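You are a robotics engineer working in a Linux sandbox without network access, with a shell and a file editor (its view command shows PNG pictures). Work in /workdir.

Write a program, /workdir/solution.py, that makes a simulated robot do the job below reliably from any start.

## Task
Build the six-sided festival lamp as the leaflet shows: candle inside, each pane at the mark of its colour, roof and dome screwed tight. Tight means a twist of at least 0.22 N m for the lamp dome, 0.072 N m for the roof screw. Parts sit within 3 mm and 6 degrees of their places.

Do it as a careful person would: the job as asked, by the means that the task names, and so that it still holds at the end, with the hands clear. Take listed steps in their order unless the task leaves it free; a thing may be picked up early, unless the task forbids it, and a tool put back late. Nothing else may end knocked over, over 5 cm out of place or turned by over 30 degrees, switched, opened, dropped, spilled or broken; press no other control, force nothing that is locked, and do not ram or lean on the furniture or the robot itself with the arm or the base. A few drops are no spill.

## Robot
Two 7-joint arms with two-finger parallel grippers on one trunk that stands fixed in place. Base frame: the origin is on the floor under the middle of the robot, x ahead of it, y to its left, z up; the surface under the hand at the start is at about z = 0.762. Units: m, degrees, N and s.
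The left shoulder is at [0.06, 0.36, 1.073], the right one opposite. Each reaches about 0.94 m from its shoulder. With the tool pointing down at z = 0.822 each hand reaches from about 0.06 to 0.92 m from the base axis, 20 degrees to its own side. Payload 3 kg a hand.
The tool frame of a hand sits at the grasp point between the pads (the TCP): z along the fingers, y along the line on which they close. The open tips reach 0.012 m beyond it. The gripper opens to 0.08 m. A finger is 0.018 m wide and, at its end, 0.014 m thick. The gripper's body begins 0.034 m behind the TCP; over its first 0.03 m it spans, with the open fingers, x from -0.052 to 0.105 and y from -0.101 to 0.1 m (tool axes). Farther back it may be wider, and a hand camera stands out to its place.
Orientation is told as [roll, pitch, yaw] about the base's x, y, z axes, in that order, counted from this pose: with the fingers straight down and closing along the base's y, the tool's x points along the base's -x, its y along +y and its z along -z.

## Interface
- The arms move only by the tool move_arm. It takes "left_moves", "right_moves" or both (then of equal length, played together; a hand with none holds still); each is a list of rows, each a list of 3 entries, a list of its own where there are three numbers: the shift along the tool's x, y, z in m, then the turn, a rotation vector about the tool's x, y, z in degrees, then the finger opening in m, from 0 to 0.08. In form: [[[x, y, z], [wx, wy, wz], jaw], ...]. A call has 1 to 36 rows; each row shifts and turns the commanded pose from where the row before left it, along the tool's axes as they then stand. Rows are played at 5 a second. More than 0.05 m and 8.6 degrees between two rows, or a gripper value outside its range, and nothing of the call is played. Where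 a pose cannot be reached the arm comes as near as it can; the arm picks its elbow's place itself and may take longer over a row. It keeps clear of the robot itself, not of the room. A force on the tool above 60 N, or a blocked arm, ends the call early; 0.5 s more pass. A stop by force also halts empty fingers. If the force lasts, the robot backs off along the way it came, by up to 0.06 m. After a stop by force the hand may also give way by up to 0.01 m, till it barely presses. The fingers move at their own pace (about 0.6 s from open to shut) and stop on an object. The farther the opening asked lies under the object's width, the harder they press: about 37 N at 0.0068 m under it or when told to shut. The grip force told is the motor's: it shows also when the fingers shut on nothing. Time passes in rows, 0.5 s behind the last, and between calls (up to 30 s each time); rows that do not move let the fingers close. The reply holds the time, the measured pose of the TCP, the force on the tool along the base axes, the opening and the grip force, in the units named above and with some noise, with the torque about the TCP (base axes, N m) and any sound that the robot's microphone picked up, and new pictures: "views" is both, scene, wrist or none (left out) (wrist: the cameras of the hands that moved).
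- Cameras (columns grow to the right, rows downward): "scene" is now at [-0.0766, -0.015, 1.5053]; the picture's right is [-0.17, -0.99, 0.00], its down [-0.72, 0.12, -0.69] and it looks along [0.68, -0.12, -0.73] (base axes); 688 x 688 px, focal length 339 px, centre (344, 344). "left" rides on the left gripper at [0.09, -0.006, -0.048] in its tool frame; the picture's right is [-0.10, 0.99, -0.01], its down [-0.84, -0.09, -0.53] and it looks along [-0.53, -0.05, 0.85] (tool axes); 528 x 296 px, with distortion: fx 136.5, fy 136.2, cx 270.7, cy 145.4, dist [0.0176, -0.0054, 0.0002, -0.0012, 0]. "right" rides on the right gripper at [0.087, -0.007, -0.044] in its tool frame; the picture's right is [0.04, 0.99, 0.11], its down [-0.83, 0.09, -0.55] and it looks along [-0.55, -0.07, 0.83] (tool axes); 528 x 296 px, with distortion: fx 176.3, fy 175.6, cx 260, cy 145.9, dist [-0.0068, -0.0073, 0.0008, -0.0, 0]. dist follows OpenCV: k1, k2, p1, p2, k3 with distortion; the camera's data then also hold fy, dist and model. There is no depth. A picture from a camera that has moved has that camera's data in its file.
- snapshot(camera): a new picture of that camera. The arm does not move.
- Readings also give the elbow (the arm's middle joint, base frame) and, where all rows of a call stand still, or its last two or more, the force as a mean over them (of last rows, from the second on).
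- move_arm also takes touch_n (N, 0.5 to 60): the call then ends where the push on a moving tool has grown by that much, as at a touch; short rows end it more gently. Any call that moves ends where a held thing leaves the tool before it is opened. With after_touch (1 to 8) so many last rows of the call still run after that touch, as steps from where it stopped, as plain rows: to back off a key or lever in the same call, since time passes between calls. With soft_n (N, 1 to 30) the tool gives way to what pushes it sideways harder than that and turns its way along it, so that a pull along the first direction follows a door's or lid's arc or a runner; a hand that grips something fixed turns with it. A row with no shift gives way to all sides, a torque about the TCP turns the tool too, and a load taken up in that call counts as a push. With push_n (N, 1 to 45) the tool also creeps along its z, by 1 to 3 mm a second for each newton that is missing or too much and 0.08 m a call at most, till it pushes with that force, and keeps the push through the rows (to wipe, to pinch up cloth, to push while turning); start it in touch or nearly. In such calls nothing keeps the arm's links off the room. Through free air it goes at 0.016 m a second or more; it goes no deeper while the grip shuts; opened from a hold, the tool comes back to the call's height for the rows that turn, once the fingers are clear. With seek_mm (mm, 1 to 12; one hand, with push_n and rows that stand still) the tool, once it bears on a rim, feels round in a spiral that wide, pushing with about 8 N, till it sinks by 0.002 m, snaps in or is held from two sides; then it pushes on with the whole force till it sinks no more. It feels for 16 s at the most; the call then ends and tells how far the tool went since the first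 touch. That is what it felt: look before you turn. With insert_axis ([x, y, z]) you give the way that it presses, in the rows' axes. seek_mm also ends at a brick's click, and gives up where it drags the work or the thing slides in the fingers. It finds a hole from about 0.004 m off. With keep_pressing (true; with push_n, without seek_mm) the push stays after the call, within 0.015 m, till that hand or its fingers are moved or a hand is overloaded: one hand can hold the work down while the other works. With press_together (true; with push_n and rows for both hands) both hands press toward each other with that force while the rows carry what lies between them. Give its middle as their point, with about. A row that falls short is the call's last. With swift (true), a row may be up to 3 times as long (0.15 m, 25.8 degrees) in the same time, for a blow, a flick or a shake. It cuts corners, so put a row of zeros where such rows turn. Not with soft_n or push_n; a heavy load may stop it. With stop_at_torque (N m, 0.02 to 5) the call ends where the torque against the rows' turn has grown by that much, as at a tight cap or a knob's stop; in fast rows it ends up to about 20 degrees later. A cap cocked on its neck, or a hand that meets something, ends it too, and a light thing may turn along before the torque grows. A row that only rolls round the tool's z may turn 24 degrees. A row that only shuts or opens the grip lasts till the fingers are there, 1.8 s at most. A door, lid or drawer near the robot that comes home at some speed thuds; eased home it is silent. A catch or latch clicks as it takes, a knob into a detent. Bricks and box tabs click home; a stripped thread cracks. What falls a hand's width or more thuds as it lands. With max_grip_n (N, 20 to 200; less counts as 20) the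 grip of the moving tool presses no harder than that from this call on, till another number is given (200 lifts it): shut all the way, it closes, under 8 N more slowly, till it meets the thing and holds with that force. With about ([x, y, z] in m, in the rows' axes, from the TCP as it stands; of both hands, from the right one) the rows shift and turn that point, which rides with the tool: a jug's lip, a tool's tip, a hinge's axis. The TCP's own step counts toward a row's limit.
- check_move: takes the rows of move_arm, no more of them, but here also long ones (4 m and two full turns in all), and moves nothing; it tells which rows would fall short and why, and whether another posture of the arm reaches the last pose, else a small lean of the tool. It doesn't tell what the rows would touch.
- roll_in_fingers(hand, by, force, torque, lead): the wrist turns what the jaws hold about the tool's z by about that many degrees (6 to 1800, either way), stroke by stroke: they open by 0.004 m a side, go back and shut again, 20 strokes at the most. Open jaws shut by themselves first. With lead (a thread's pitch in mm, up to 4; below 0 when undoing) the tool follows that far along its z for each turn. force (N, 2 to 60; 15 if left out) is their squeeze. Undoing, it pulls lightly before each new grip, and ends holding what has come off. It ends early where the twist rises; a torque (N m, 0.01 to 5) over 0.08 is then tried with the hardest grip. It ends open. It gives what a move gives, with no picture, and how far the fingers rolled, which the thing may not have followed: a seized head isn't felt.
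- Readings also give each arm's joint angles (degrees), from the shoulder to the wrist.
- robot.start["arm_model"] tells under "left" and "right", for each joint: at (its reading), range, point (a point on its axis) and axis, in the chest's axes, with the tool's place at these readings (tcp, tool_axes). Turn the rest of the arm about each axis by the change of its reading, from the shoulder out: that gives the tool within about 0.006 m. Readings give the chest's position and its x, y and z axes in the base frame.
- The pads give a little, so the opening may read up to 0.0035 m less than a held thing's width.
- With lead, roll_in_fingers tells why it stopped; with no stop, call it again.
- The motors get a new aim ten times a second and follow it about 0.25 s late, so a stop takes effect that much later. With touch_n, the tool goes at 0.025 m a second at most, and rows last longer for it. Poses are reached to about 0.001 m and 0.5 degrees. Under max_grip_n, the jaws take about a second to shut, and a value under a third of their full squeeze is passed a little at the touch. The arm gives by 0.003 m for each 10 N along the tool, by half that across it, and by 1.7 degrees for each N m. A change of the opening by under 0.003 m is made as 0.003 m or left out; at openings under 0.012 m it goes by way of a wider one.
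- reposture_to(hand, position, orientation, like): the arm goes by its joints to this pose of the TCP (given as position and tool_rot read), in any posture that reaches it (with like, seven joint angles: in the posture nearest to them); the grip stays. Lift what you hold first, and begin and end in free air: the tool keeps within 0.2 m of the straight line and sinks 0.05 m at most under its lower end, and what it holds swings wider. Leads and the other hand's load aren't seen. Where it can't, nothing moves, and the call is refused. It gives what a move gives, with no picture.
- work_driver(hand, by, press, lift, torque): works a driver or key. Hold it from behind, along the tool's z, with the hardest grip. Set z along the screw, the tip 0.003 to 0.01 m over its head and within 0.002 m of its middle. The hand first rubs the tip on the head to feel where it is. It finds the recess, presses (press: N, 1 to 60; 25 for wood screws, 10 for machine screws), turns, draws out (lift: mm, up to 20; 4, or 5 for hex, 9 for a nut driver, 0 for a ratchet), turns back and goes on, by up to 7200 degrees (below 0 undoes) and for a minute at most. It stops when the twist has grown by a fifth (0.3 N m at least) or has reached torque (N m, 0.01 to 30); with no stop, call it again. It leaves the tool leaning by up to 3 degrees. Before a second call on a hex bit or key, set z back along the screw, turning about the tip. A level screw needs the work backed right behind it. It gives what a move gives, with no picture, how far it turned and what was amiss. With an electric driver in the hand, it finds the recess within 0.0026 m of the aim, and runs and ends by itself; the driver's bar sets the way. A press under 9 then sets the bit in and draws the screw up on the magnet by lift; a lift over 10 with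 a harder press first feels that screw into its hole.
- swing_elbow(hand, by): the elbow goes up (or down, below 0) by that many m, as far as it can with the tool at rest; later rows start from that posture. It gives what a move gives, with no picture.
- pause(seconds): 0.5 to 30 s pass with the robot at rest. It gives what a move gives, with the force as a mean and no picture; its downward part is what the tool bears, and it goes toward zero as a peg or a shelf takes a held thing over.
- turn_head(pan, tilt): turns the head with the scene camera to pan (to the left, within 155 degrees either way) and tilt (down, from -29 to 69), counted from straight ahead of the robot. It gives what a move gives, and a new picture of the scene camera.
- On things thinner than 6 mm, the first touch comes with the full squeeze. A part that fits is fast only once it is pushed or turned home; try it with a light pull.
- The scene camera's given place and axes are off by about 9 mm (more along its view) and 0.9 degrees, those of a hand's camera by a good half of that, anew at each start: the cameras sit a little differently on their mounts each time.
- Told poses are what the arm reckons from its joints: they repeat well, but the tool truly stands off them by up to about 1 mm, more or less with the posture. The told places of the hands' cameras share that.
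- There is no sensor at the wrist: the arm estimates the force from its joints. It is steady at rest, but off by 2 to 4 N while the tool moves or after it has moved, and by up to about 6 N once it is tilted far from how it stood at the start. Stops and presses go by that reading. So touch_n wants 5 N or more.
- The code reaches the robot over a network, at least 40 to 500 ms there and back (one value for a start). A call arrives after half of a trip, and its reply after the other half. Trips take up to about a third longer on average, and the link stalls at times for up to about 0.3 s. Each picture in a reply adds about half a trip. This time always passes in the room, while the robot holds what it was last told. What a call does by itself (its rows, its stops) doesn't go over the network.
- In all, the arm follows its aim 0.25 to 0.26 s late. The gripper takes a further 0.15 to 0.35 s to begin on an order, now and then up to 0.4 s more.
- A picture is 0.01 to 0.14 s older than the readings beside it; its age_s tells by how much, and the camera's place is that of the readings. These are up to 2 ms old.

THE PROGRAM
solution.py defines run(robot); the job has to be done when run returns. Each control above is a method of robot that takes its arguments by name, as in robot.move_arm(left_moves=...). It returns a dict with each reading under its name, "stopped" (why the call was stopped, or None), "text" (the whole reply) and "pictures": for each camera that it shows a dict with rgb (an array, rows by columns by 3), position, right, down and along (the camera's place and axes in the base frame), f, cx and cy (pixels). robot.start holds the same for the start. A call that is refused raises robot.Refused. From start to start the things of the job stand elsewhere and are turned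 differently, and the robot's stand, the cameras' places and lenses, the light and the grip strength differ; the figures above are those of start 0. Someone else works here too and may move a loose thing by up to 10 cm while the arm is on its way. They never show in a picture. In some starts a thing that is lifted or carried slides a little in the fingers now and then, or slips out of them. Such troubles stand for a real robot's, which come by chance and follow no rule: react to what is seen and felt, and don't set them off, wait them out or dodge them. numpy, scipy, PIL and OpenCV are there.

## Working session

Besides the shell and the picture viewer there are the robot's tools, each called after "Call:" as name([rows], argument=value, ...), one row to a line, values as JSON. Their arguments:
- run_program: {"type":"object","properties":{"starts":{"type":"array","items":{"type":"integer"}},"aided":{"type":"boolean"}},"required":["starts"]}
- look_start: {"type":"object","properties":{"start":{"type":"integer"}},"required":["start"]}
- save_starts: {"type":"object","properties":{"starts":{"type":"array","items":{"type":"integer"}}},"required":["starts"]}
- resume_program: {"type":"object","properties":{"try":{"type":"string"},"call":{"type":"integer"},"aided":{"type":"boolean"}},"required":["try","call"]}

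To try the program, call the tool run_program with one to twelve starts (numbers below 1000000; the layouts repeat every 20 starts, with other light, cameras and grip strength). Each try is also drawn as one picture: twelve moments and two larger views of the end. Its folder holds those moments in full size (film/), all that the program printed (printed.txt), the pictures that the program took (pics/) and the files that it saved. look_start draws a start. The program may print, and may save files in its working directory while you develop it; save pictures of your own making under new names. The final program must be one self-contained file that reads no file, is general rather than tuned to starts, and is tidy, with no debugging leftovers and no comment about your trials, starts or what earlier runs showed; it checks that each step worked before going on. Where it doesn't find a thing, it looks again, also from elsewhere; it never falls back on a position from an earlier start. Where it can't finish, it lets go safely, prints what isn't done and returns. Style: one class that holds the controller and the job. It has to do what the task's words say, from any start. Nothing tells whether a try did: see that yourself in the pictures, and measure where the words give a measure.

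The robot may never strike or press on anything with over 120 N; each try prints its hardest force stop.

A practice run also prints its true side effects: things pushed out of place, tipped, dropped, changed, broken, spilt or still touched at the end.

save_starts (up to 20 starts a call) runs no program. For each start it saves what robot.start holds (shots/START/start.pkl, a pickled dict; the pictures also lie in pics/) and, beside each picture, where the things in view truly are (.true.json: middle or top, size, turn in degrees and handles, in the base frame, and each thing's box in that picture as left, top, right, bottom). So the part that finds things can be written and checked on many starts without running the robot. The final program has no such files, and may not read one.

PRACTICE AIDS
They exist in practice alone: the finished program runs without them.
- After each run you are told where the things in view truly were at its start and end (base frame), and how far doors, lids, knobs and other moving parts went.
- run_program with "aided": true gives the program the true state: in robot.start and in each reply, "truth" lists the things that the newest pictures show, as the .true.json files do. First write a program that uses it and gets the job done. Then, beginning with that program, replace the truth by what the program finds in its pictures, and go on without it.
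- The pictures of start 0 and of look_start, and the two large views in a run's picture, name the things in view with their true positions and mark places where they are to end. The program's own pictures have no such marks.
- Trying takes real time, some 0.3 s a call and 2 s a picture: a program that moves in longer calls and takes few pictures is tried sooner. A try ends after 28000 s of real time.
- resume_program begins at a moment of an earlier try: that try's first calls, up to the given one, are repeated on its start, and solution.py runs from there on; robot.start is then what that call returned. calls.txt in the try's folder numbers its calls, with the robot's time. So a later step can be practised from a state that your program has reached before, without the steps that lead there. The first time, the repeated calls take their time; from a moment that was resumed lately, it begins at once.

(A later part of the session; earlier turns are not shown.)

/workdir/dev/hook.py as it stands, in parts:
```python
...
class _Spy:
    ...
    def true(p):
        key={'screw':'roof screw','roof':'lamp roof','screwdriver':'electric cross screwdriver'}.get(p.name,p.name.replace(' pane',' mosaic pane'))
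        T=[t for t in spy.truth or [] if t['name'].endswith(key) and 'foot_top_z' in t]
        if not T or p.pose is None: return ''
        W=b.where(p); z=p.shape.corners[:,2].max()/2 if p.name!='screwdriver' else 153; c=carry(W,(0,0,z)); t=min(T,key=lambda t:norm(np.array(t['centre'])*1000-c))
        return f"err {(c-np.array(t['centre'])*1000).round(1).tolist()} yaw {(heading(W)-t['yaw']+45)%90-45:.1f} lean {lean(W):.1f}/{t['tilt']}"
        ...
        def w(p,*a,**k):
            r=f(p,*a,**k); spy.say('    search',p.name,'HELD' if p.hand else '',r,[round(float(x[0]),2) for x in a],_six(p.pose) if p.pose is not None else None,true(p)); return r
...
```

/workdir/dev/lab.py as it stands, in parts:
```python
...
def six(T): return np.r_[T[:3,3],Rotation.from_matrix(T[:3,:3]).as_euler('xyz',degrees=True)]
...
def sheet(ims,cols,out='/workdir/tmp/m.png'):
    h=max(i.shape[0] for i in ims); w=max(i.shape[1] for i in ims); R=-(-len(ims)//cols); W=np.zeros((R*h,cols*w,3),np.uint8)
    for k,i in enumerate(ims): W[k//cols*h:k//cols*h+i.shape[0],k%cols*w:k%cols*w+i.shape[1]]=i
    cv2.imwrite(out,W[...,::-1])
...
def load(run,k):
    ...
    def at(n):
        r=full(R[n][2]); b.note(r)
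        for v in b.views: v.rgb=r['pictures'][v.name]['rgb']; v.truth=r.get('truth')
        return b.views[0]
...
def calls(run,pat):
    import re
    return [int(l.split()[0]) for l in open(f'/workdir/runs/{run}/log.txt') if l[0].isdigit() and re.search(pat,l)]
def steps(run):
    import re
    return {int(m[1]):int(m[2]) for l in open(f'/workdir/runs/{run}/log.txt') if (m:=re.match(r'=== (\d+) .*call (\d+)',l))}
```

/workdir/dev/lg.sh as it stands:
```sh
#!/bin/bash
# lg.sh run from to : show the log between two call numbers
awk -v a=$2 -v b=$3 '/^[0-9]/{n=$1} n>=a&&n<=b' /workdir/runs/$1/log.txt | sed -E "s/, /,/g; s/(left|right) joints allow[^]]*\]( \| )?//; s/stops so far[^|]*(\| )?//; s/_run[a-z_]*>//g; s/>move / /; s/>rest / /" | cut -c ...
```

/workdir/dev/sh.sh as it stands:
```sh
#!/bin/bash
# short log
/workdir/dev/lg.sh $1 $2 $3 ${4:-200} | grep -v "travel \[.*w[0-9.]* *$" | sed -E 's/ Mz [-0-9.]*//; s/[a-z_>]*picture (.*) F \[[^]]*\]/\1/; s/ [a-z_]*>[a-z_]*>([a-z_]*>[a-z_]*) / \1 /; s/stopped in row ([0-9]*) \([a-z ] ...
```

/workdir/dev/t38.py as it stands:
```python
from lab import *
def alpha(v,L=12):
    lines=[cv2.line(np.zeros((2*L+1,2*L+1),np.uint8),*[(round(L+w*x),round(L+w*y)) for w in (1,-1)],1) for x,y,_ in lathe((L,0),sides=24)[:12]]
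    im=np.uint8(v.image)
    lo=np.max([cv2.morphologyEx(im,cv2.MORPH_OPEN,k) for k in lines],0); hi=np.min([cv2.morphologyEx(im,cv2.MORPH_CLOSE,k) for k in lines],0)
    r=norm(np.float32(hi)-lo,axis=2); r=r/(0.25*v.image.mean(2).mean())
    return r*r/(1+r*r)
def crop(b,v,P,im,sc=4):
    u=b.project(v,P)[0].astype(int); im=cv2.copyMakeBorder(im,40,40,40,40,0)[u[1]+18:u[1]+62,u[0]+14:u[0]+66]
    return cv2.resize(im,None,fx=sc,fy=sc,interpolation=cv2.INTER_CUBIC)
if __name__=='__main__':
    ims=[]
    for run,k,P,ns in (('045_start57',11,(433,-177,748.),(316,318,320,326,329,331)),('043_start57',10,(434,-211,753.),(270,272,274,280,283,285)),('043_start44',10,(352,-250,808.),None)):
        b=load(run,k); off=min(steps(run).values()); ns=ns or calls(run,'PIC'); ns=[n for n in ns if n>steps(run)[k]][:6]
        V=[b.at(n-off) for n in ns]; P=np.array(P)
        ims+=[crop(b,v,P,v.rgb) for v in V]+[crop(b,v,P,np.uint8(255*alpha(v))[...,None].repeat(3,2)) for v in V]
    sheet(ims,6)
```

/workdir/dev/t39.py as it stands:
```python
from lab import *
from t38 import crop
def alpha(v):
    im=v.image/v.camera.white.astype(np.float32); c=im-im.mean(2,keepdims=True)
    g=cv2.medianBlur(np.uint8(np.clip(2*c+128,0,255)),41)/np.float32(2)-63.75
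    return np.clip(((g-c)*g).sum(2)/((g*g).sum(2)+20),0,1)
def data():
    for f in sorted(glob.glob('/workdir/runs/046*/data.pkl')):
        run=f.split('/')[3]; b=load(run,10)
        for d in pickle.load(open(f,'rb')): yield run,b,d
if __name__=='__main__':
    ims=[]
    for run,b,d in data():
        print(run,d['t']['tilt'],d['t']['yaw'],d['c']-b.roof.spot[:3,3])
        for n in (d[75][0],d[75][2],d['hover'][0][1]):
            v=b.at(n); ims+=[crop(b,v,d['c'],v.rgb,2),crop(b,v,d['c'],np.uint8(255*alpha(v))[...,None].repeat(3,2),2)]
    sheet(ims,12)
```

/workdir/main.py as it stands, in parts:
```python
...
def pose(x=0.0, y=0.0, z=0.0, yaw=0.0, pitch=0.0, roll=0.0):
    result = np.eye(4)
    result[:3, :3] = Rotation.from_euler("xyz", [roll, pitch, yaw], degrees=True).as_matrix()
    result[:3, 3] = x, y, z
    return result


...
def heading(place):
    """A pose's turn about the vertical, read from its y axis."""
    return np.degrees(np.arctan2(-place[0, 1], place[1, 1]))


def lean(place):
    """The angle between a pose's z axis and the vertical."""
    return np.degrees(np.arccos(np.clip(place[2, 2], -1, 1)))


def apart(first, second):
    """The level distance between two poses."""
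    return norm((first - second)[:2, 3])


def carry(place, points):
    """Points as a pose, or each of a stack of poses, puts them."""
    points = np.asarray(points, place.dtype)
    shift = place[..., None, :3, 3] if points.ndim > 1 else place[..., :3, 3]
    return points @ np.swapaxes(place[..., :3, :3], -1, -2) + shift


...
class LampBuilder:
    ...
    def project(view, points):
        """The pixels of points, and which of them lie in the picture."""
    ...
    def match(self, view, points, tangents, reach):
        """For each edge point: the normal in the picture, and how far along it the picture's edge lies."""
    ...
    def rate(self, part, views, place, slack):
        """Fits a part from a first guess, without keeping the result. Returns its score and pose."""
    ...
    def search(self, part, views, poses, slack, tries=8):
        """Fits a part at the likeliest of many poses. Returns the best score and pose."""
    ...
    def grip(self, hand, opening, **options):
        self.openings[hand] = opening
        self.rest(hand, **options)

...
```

View /workdir/tmp/m.png

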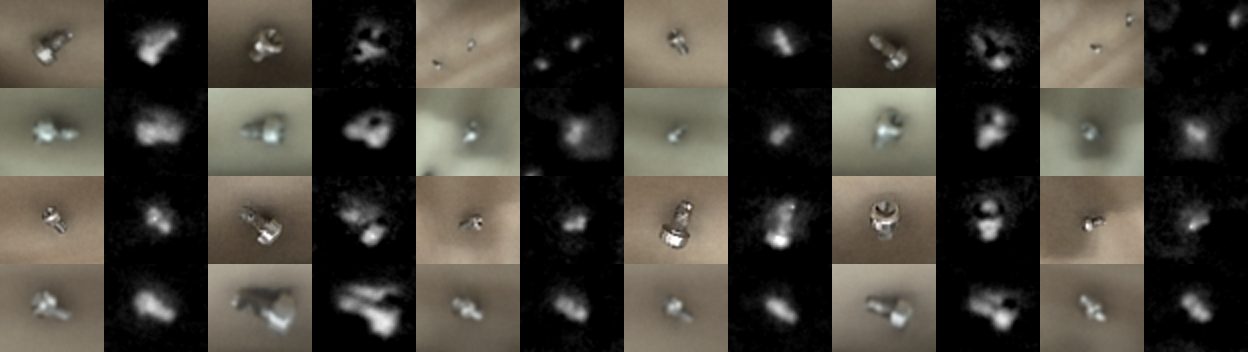

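```bash
cd /workdir; for s in 112 106 57 1 19 4; do echo $s; grep "search screw " runs/046_start$s/log.txt | grep -v holder | sed 's/, /,/g' | cut -c5-140; done; dev/sh.sh 046_start4 31 56 170 | grep -v PIC; dev/sh.sh 046_start4 139 152 170 | grep -v PIC
```

```text
112
search screw  False [0.19,0.27] None 
search screw  False [0.19,0.27] None 
search screw  False [0.2,0.32] None 
search screw  False [0.2,0.32] None 
search screw  True [0.32,0.49] [474.0,-95.0,793.9,75.1,0.4,141.9] 
search screw  True [0.0,0.43] [488.7,-93.0,803.3,79.0,-0.2,150.1] 
106
search screw  True [0.56,0.44] [456.8,-315.5,749.2,-0.0,0.0,-2.4] err [0.8,0.5,-1.2] yaw 28.6 lean 0.0/0
search screw  False [0.0,0.35] None 
search screw  False [0.0,0.0] None 
search screw  False [0.3,0.37] None 
search screw  True [0.69,0.48] [463.5,-256.1,749.8,0.0,0.0,-2.4] err [-0.5,0.9,-0.7] yaw 36.6 lean 0.0/0
search screw  True [0.51,0.61] [456.4,-315.6,750.8,0.0,0.0,-2.4] err [0.4,0.4,0.4] yaw 28.6 lean 0.0/0
search screw  True [0.44,0.44] [464.6,-257.5,750.0,0.0,0.0,-2.4] err [0.6,-0.5,-0.4] yaw 36.6 lean 0.0/0
57
search screw  True [0.43,0.58] [450.7,-187.2,748.8,73.3,0.3,-109.6] err [6.7,-1.1,-0.3] yaw 35.3 lean 73.3/0
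search screw  True [0.62,0.41] [434.5,-210.3,744.7,-0.0,-0.0,-4.2] err [0.5,0.7,0.3] yaw -33.2 lean 0.0/0
search screw  True [0.52,0.35] [447.0,-187.8,752.4,69.0,0.1,-111.0] err [3.3,-1.6,3.8] yaw 34.8 lean 69.0/0
1
search screw  True [0.69,0.5] [507.4,-209.8,754.8,-0.0,0.0,-0.7] err [-0.6,0.2,0.3] yaw 0.3 lean 0.0/0
search screw  True [0.62,0.35] [507.8,-180.0,754.6,0.0,0.0,-0.7] err [-0.2,0.0,0.1] yaw 0.3 lean 0.0/0
search screw  True [0.58,0.62] [507.3,-210.4,754.9,-0.0,-0.0,-0.7] err [-0.7,-0.4,0.5] yaw 0.3 lean 0.0/0
search screw  True [0.59,0.59] [507.9,-180.0,754.8,0.0,0.0,-0.7] err [-0.1,0.0,0.4] yaw 0.3 lean 0.0/0
19
search screw  True [0.69,0.44] [483.6,-212.9,767.4,-0.0,0.0,6.7] err [-0.4,1.1,1.0] yaw -29.3 lean 0.0/0
search screw  True [0.69,0.47] [479.0,-182.8,767.0,-0.0,-0.0,6.7] err [-1.0,1.2,0.5] yaw -0.3 lean 0.0/0
search screw  True [0.47,0.66] [483.3,-213.6,766.9,0.0,0.0,6.7] err [-0.7,0.4,0.4] yaw -29.3 lean 0.0/0
search screw  True [0.47,0.53] [479.9,-183.9,766.8,0.0,-0.0,6.7] err [-0.1,0.1,0.4] yaw -0.3 lean 0.0/0
4
search screw  True [0.66,0.37] [351.1,-249.7,800.7,-0.0,0.0,-2.8] err [-0.9,0.3,0.3] yaw 0.2 lean 0.0/0
search screw  True [0.6,0.38] [349.3,-280.2,801.3,-0.0,-0.0,-2.8] err [-0.7,-0.2,0.9] yaw -12.8 lean 0.0/0
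search screw  True [0.7,0.53] [351.3,-249.8,801.1,0.0,0.0,-2.8] err [-0.7,0.2,0.7] yaw 0.2 lean 0.0/0
search screw  True [0.46,0.57] [350.4,-279.8,800.8,-0.0,0.0,-2.8] err [0.4,0.2,0.4] yaw -12.8 lean 0.0/0
    search screwdriver  True [0.64] [551.0,-465.1,797.5,0.2,-0.7,-3.0] err [-0.8,-0.6,0.5] yaw -0.0 lean 0.7/1
    search tool block  True [0.81] [550.4,-465.3,791.7,0.0,0.0,-2.9] err [-1.6,-0.3,0.7] yaw 0.1 lean 0.0/0
    search candle  True [0.8] [450.3,-268.7,791.7,0.0,-0.0,-2.8] err [-0.7,-0.7,0.7] yaw -21.8 lean 0.0/0
    search roof  True [0.71] [388.4,-375.6,792.0,0.0,-0.0,149.8] err [-1.6,-0.6,0.5] yaw -0.2 lean 0.0/0
    search dome  True [0.6] [605.0,-350.8,791.4,0.0,0.0,-4.8] err [-1.0,-0.8,0.7] yaw -14.8 lean 0.0/0
    search screw holder  True [0.78] [350.6,-265.9,792.4,0.0,0.0,-2.8] 
    search pane stand  True [0.57] [490.2,42.6,791.6,-0.0,-0.0,-2.5] 
    search pane stand  False [0.4] None 
    search pane stand  False [0.4] None 
    search pane stand  False [0.4] None 
    search pane stand  False [0.4] None 
    search pane stand  False [0.4] None 
    search candle  True [0.66,0.66] [450.7,-268.5,791.5,0.1,0.0,-2.8] err [-0.3,-0.5,0.5] yaw -21.8 lean 0.1/0
38 t103 r take>settle [450.7,-268.4,905.5] [0.3,-0.4,72.0] F [-0.9,1.6,-0.1] w56.0  
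39 t106 r take_by_top>take [450.9,-268.2,868.0] [-0.2,0.1,72.1] F [0.3,1.2,-1.0] w56.0  
40 t108 r take>grip [450.8,-268.1,867.9] [-0.1,0.1,72.1] F [0.3,1.2,-0.9] w37.1  
41 t110 r lift>lift [450.6,-268.0,943.0] [-0.1,0.2,72.1] F [0.5,1.7,-1.9] w37.1  
    search candle HELD True [0.65,0.66] [0.2,0.7,76.8,179.1,-0.5,-104.2] err [-0.4,1.1,-0.0] yaw -23.1 lean 1.0/0
    search frame  True [0.67,0.68] [502.1,-127.3,791.2,-0.0,0.1,-2.8] err [-0.8,-0.2,0.2] yaw 0.2 lean 0.1/0
47 t120 r bring>settle [501.5,-128.7,998.8] [-0.2,-0.8,73.1] F [-0.8,1.1,-0.8] w37.1  
48 t120 r bring>settle [502.5,-128.4,999.2] [-0.2,-0.8,73.1] F [-0.4,-0.1,-0.9] w37.1  
49 t122 r bring>settle [502.2,-127.7,898.1] [-0.2,-0.8,73.1] F [0.7,0.6,-1.4] w37.1  
50 t123 r bring>settle [502.2,-127.7,898.3] [-0.2,-0.8,73.1] F [0.7,0.5,-1.3] w37.1  
51 t124 r bring>settle [502.1,-129.1,897.8] [-0.2,-0.8,73.1] F [-0.5,1.1,-1.4] w37.1  
52 t125 r bring>settle [502.3,-127.9,898.8] [-0.2,-0.8,73.1] F [-0.9,0.5,-1.8] w37.1  
53 t128 r lift>lift [502.4,-127.6,888.0] [-0.2,-0.8,73.1] F [-0.6,0.1,-0.4] w37.1  r10 TOUCH
54 t128 r lift>lift [502.3,-127.8,890.7] [-0.2,-0.8,73.1] F [0.7,1.0,-1.3] w37.1  
55 t129 r bring>settle [503.5,-128.6,890.4] [0.0,-1.4,73.1] F [-1.8,2.0,-0.4] w37.1  
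56 t130 r bring>settle [503.5,-128.6,890.4] [0.0,-1.4,73.1] F [-1.9,2.1,-0.7] w37.1  
139 t214 r lift>lift [504.9,-128.3,891.2] [-0.6,-0.8,72.8] F [-0.6,1.2,-1.2] w37.1  
!!! Trouble with c: the candle doesn't go into its place
    search candle HELD True [0.55,0.66] [0.4,1.7,81.0,-179.2,-1.0,-103.8] err [-0.3,-0.2,-0.4] yaw -19.6 lean 1.9/1
    search frame  True [0.69,0.7] [502.1,-127.3,791.1,-0.0,0.1,-2.8] err [-0.8,-0.3,0.1] yaw 0.2 lean 0.1/0
145 t222 r bring>settle [502.9,-126.4,1003.2] [-1.0,0.7,73.4] F [-0.3,0.8,-0.7] w37.1  
146 t225 r bring>settle [502.8,-126.0,902.6] [-1.0,0.6,73.4] F [0.7,1.8,-0.1] w37.1  
147 t228 r lift>lift [503.1,-126.2,888.6] [-1.0,0.6,73.4] F [0.8,0.1,0.3] w37.1  r13 TOUCH
148 t229 r let_go>grip [503.0,-126.2,888.6] [-1.0,0.6,73.4] F [0.7,0.1,0.4] w56.0  
149 t230 r lift>lift [502.8,-126.3,938.9] [-1.0,0.6,73.4] F [0.4,0.6,-0.6] w56.0  
```

```bash
cd /workdir; grep "search screw holder" runs/046_start112/log.txt;  grep "('left'" runs/046_start112/log.txt; dev/sh.sh 046_start112 79 86 120; cd dev; python - <<'E'
from lab import *
b=load('046_start112',10); print(b.cameras['right'].white)
sheet([b.at(n).rgb for n in (81,83,85)],2)
E
```

```text
    search screw holder  True [0.81] [377.1, -171.9, 791.6, -0.0, 0.0, -4.6] 
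79 t171 r [521.6,-47.2,988.6] [0.1,0.1,105.1] w39.6 P
!!! saved 10
=== 10 x (call 0)
81 t176 r [375.0,-157.3,891.3] [0.0,0.1,0.0] w39.6 PIC
83 t180 r [361.8,-170.8,891.4] [0.3,0.2,79.9] w39.6 PIC
85 t184 r [373.3,-186.6,909.5] [-0.2,0.0,159.8] w39.6
[0.95 1.05 1.  ]
```

View /workdir/tmp/m.png

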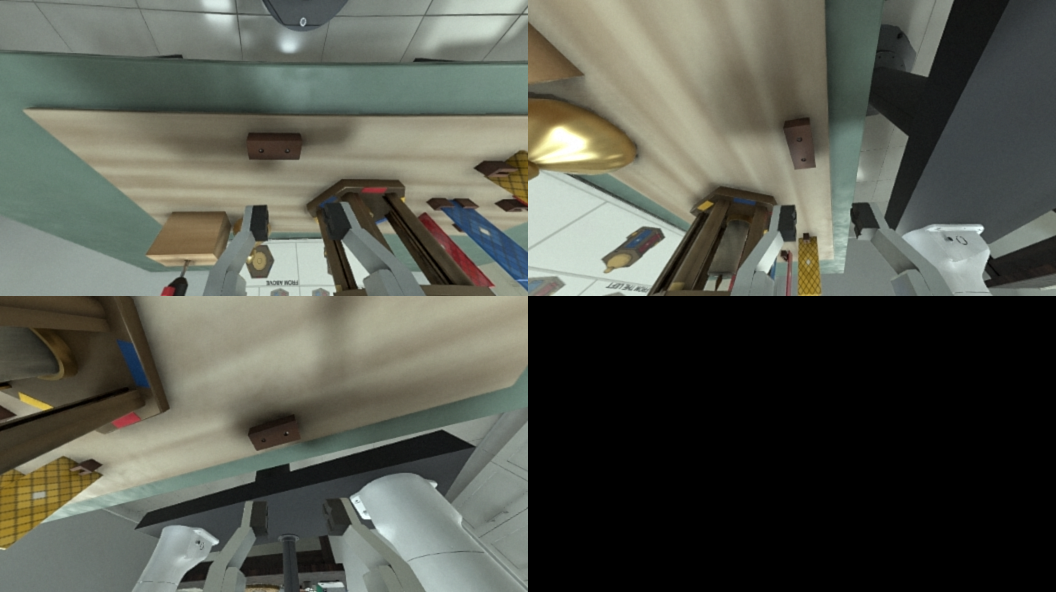

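```bash
cd /workdir/dev; python - <<'E'
from lab import *
from t38 import crop
b=load('046_start112',10); P=carry(b.holder.pose,(0,0,18.))
V=[b.at(n) for n in (81,83,85)]
ims=[crop(b,v,P,v.rgb,7) for v in V]
seen=[]
for i,(_,_,r) in enumerate(b.R):
    for t in (r or {}).get('truth') or []:
        if t['name'].endswith('roof screw') and t['centre'] not in seen: seen.append(t['centre']); print(i,t,carry(inv(b.holder.pose),np.array(t['centre'])*1000))
b=load('043_start52',10); n0=steps('043_start52')[10]; ns=[n for n in calls('043_start52','PIC') if n>n0][:3]
ims+=[crop(b,v,P,v.rgb,7) for v in map(b.at,ns)]
sheet(ims,3)
E
grep "search screw " ../runs/043_start52/log.txt ../runs/034_start12/log.txt | cut -c1-170
```

```text
30 {'name': 'roof screw', 'centre': [0.379, -0.157, 0.799], 'size': [0.009, 0.009, 0.013], 'yaw': -120.0, 'tilt': 0, 'foot_top_z': [0.792, 0.805]} [ 0.69 15.02  7.42]
89 {'name': 'roof screw', 'centre': [0.379, -0.157, 0.8], 'size': [0.009, 0.009, 0.013], 'yaw': -120.0, 'tilt': 0, 'foot_top_z': [0.794, 0.807]} [ 0.69 15.02  8.42]
89 {'name': 'roof screw', 'centre': [0.377, -0.187, 0.8], 'size': [0.009, 0.009, 0.013], 'yaw': -69.0, 'tilt': 0, 'foot_top_z': [0.794, 0.807]} [  1.1  -15.04   8.42]
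../runs/043_start52/log.txt:    search screw holder  True [0.73] [379.1, -172.5, 792.6, -0.0, 0.0, -4.0] 
../runs/043_start52/log.txt:    search screw  True [0.75, 0.38] [379.9, -157.0, 802.9, -0.0, 0.0, -4.3] 
../runs/043_start52/log.txt:    search screw  True [0.32, 0.65] [376.1, -186.6, 801.0, 0.0, -0.0, -4.3] 
../runs/043_start52/log.txt:    search screw  True [0.57, 0.52] [375.9, -186.9, 801.1, 0.0, -0.0, -4.3] 
../runs/043_start52/log.txt:    search screw HELD True [0.54, 0.54] [-0.5, 0.0, 22.6, -178.9, 0.3, -105.0] 
../runs/043_start52/log.txt:    search screw  True [0.71, 0.42] [379.8, -157.1, 802.0, -0.0, -0.0, -4.3] 
../runs/043_start52/log.txt:    search screw  True [0.66, 0.66] [379.9, -156.9, 801.3, -0.0, -0.0, -4.3] 
../runs/043_start52/log.txt:    search screw HELD True [0.43, 0.43] [0.1, -0.7, 22.6, 179.7, 0.0, -90.0] 
../runs/034_start12/log.txt:    search screw holder  True [0.77] [379.2, -172.8, 792.5, -0.0, 0.0, -3.7] 
../runs/034_start12/log.txt:    search screw  True [0.72, 0.43] [376.6, -187.4, 802.1, 0.0, 0.0, -4.4] err [0.6, -0.4, 1.6] yaw -23.4 lean 0.0/0
../runs/034_start12/log.txt:    search screw  True [0.4, 0.63] [376.4, -186.7, 801.2, -0.0, -0.0, -4.4] err [0.4, 0.3, 0.7] yaw -23.4 lean 0.0/0
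../runs/034_start12/log.txt:    search screw HELD True [0.53, 0.56] [-0.2, -0.1, 23.1, -179.6, -0.2, -60.0] err [-0.3, 1.7, -0.5] yaw -24.2 lean 0.4/1
../runs/034_start12/log.txt:    search screw  True [0.66, 0.4] [380.6, -157.3, 801.0, 0.0, -0.0, -4.4] err [0.6, -0.3, 0.5] yaw 24.6 lean 0.0/0
../runs/034_start12/log.txt:    search screw  True [0.6, 0.61] [379.9, -158.1, 801.5, 0.0, -0.0, -4.4] err [-0.1, -1.1, 1.0] yaw 24.6 lean 0.0/0
../runs/034_start12/log.txt:    search screw HELD True [0.54, 0.37] [-0.1, -0.2, 22.1, -179.8, -0.1, -60.0] err [0.3, -0.6, -0.0] yaw 25.5 lean 0.3/0
```

View /workdir/tmp/m.png

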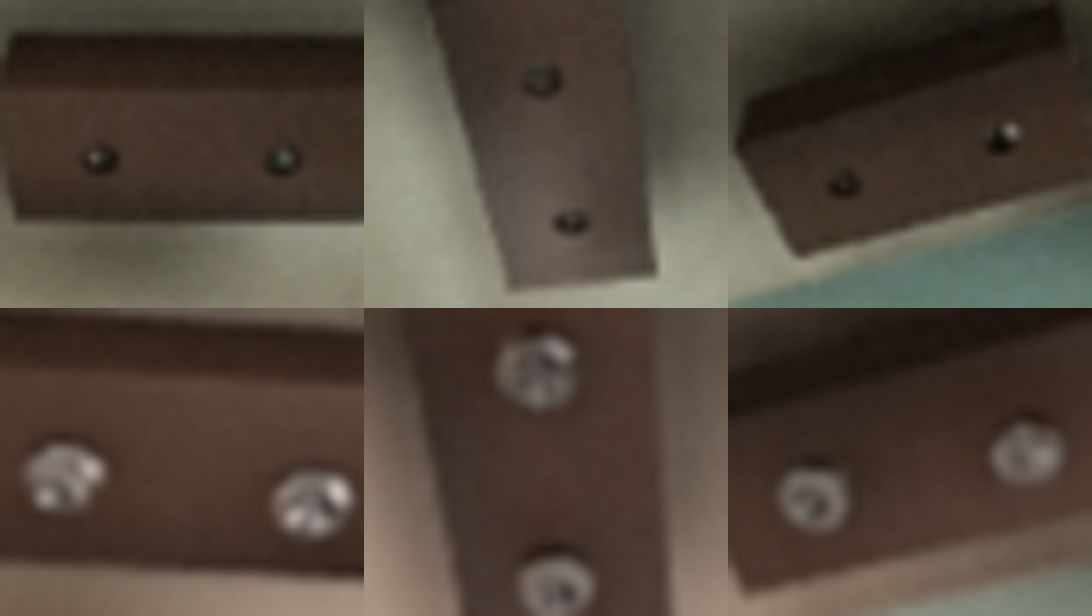

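```bash
cd /workdir/dev; python - <<'E'
import json,glob,pickle,numpy as np
for k in range(20):
  o=[]
  for s in (k,k+100):
    T=[]
    for f in glob.glob(f'/workdir/shots/{s}/pics/*.true.json'):
        J=json.load(open(f)); T+=J if isinstance(J,list) else next(v for v in J.values() if isinstance(v,list))
    z=[t for t in T if 'pane' in t['name']][0]['foot_top_z'][0]
    o.append((s,sorted({(round(t['centre'][1]*1000),round((t['foot_top_z'][0]-z)*1000)) for t in T if t['name'].endswith('roof screw')})))
  print(o)
for run in sorted(glob.glob('/workdir/runs/0[2-4]*/rec.pkl')):
    s=int(run.split('start')[1].split('/')[0])
    if s%20 not in (8,11,12): continue
    R=pickle.load(open(run,'rb')); seen=[];o=[]
    if R[0][2]['t']>1: continue
    for i,(_,_,r) in enumerate(R[:120]):
        for t in (r or {}).get('truth') or []:
            if t['name'].endswith('roof screw') and t['centre'] not in seen: seen.append(t['centre']); o.append((i,t['centre']))
    print(run[14:-8],o[:6])
E
python - <<'E'
from lab import *
from t38 import crop
b=load('046_start112',10); P=carry(b.holder.pose,(0,0,18.))
b.at(0); V=[v for v in b.views if v.name!='left']+[b.at(n) for n in calls('046_start112',' r .*PIC')[:10]]
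sheet([crop(b,v,P,v.rgb,5) for v in V if b.project(v,P)[1]],4)
E
```

```text
[(0, [(-283, 9), (-253, 9)]), (100, [(-283, 9), (-253, 9)])]
[(1, []), (101, [])]
[(2, []), (102, [])]
[(3, [(-230, 9), (-200, 9)]), (103, [])]
[(4, []), (104, [(-250, 9)])]
[(5, [(-228, 9), (-198, 9)]), (105, [])]
[(6, []), (106, [])]
[(7, [(-309, 0)]), (107, [])]
[(8, [(-230, 0)]), (108, [(-230, 0)])]
[(9, [(-347, 9), (-317, 9)]), (109, [])]
[(10, [(-162, 9), (-132, 9)]), (110, [(-162, 9), (-132, 9)])]
[(11, [(-216, 0)]), (111, [])]
[(12, []), (112, [])]
[(13, []), (113, [(-196, 9), (-166, 9)])]
[(14, [(-226, 9), (-196, 9)]), (114, [])]
[(15, [(-142, 9)]), (115, [(-142, 9), (-96, 8)])]
[(16, []), (116, [])]
[(17, [(-211, 0), (-185, 0)]), (117, [(-185, 0)])]
[(18, [(-142, 0)]), (118, [(-142, 0)])]
[(19, [(-214, 9), (-184, 9)]), (119, [(-214, 9), (-184, 9)])]
028_start11 [(0, [0.471, -0.216, 0.819])]
034_start12 [(107, [0.38, -0.157, 0.807]), (107, [0.376, -0.187, 0.807])]
034_start8 [(0, [0.362, -0.23, 0.808]), (38, [0.361, -0.23, 0.808])]
043_start52 []
046_start112 [(30, [0.379, -0.157, 0.799]), (89, [0.379, -0.157, 0.8]), (89, [0.377, -0.187, 0.8])]
```

View /workdir/tmp/m.png

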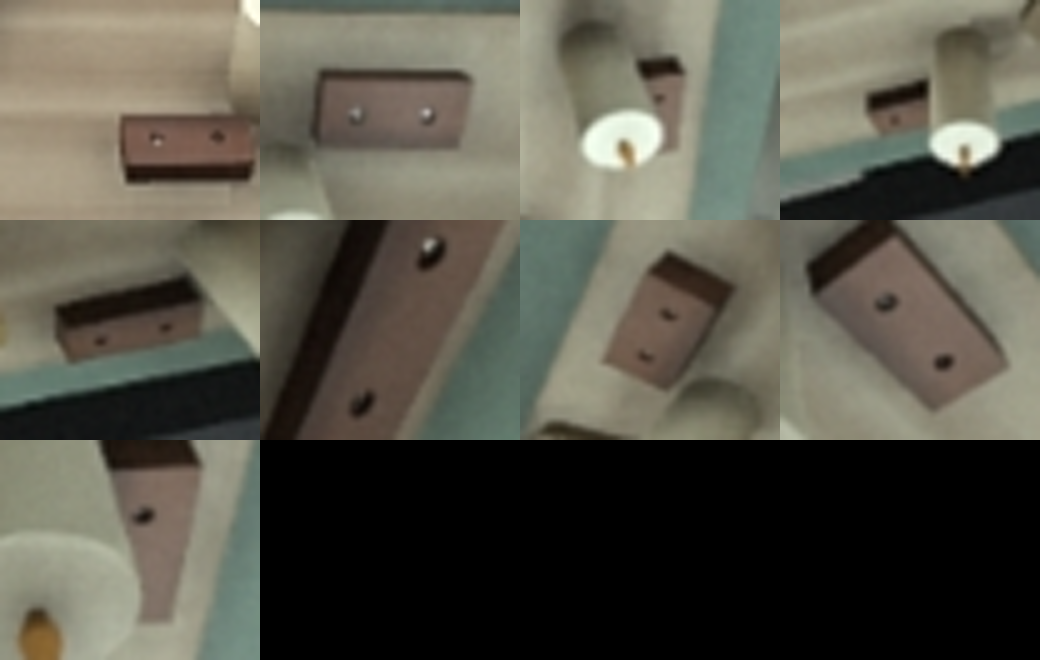

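```bash
cd /workdir/dev; nproc; cat > t40.py <<'E'
"collect screw cases -> tmp/screws.pkl: (run,k,off,kind,calls,true pose)"
from lab import *
import re
from t39 import data
C=[]
for f in sorted(glob.glob('/workdir/runs/0[34]*/state10.pkl')):
    run=f.split('/')[3]
    if run[:3] not in('034','040','043','046'): continue
    L=open(f'/workdir/runs/{run}/log.txt').read().split('\n'); pics=[]; found=[]; sets=[]
    for i,l in enumerate(L):
        if l[:1].isdigit() and 'PIC' in l: pics.append((int(l.split()[0]),l))
        m=re.match(r'    search screw  (\w+) (\[.*?\]) (\[.*?\])?',l)
        if m:
            if 'look_around' in pics[-1][1]:
                la=[n for n,q in pics if 'look_around' in q]; sets+=[('far' if j==0 else 'close',la[j:j+3]) for j in range(0,len(la),3)] if sets or 1 else []
            else:
                sets.append(('hover',[n for n,_ in pics[-2:]]))
                p=eval(m[3])
                if m[1]=='True' and abs(p[3])<5: found.append(pose(*p[:3]))
        if l.startswith(('    search','===')): pics=[] if 'HELD' not in l else pics
        if re.search(r'take>grip.* w[78]\.',l): sets.append(('taken',len(found)-1))
    if run=='046_start57': found=[pose(438,-184.3,745.2),pose(434.5,-211,745.2)]; sets=[s for s in sets if s[0]!='taken']
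    b=load(run,10); gone=set()
    for kind,ns in sets:
        if kind=='taken': gone.add(ns); continue
        V=[b.at(n) for n in ns]
        for j,P in enumerate(found):
            if j not in gone and not any(apart(P,found[g])<3 for g in range(j)) and all(b.project(v,carry(P,(0,0,10.)))[1] for v in V) and apart(V[-1].tool,P)<(12 if kind=='hover' else 70): C.append((run,10,0,kind,ns,P))
def best(b,V,c):
    s=b.screws[0]; out=[b.rate(s,V,pose(c[0],c[1],b.board[2,3],yaw)@pose(z=3.3,roll=74)@pose(z=-6.5),(1,1,.5,1,1,10)) for yaw in range(0,360,15)]
    out.sort(key=lambda x:-x[0]); print([(round(a,2),round(heading(p))) for a,p in out[:4]],six(out[0][1])); return out[0][1]
for run,b,d in data():
    P=best(b,[b.at(n) for k in (97,75) for n in d[k]],d['c']); print(run,d['t']['yaw'])
    C+=[(run,10,0,kind,d[k],P) for kind,k in (('far',150),('close',97),('closest',75))]+[(run,10,0,'hover',ns,P) for ns in d['hover']]
run='045_start57'; b=load(run,11); P=pose(433,-177,745.2,-162)@pose(z=3.3,roll=74)@pose(z=-6.5)
C+=[(run,11,314,k,ns,P) for k,ns in (('far',(316,318,320)),('close',(322,324,326)),('hover',(329,331)),('far',(333,335,337)),('close',(339,341,343)),('hover',(346,348)))]
pickle.dump(C,open('/workdir/tmp/screws.pkl','wb'))
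from collections import Counter
print(Counter((c[3],lean(c[5])>20) for c in C))
E
time python t40.py 2>&1 | sed 's/np.float64//g; s/np.True_/T/g; s/np.False_/F/g'
```

```text
2
Traceback (most recent call last):
  File "/workdir/dev/t40.py", line 14, in <module>
    if 'look_around' in pics[-1][1]:
                        ~~~~^^^^
IndexError: list index out of range
real	0m2.935s
user	0m2.729s
sys	0m0.148s
```

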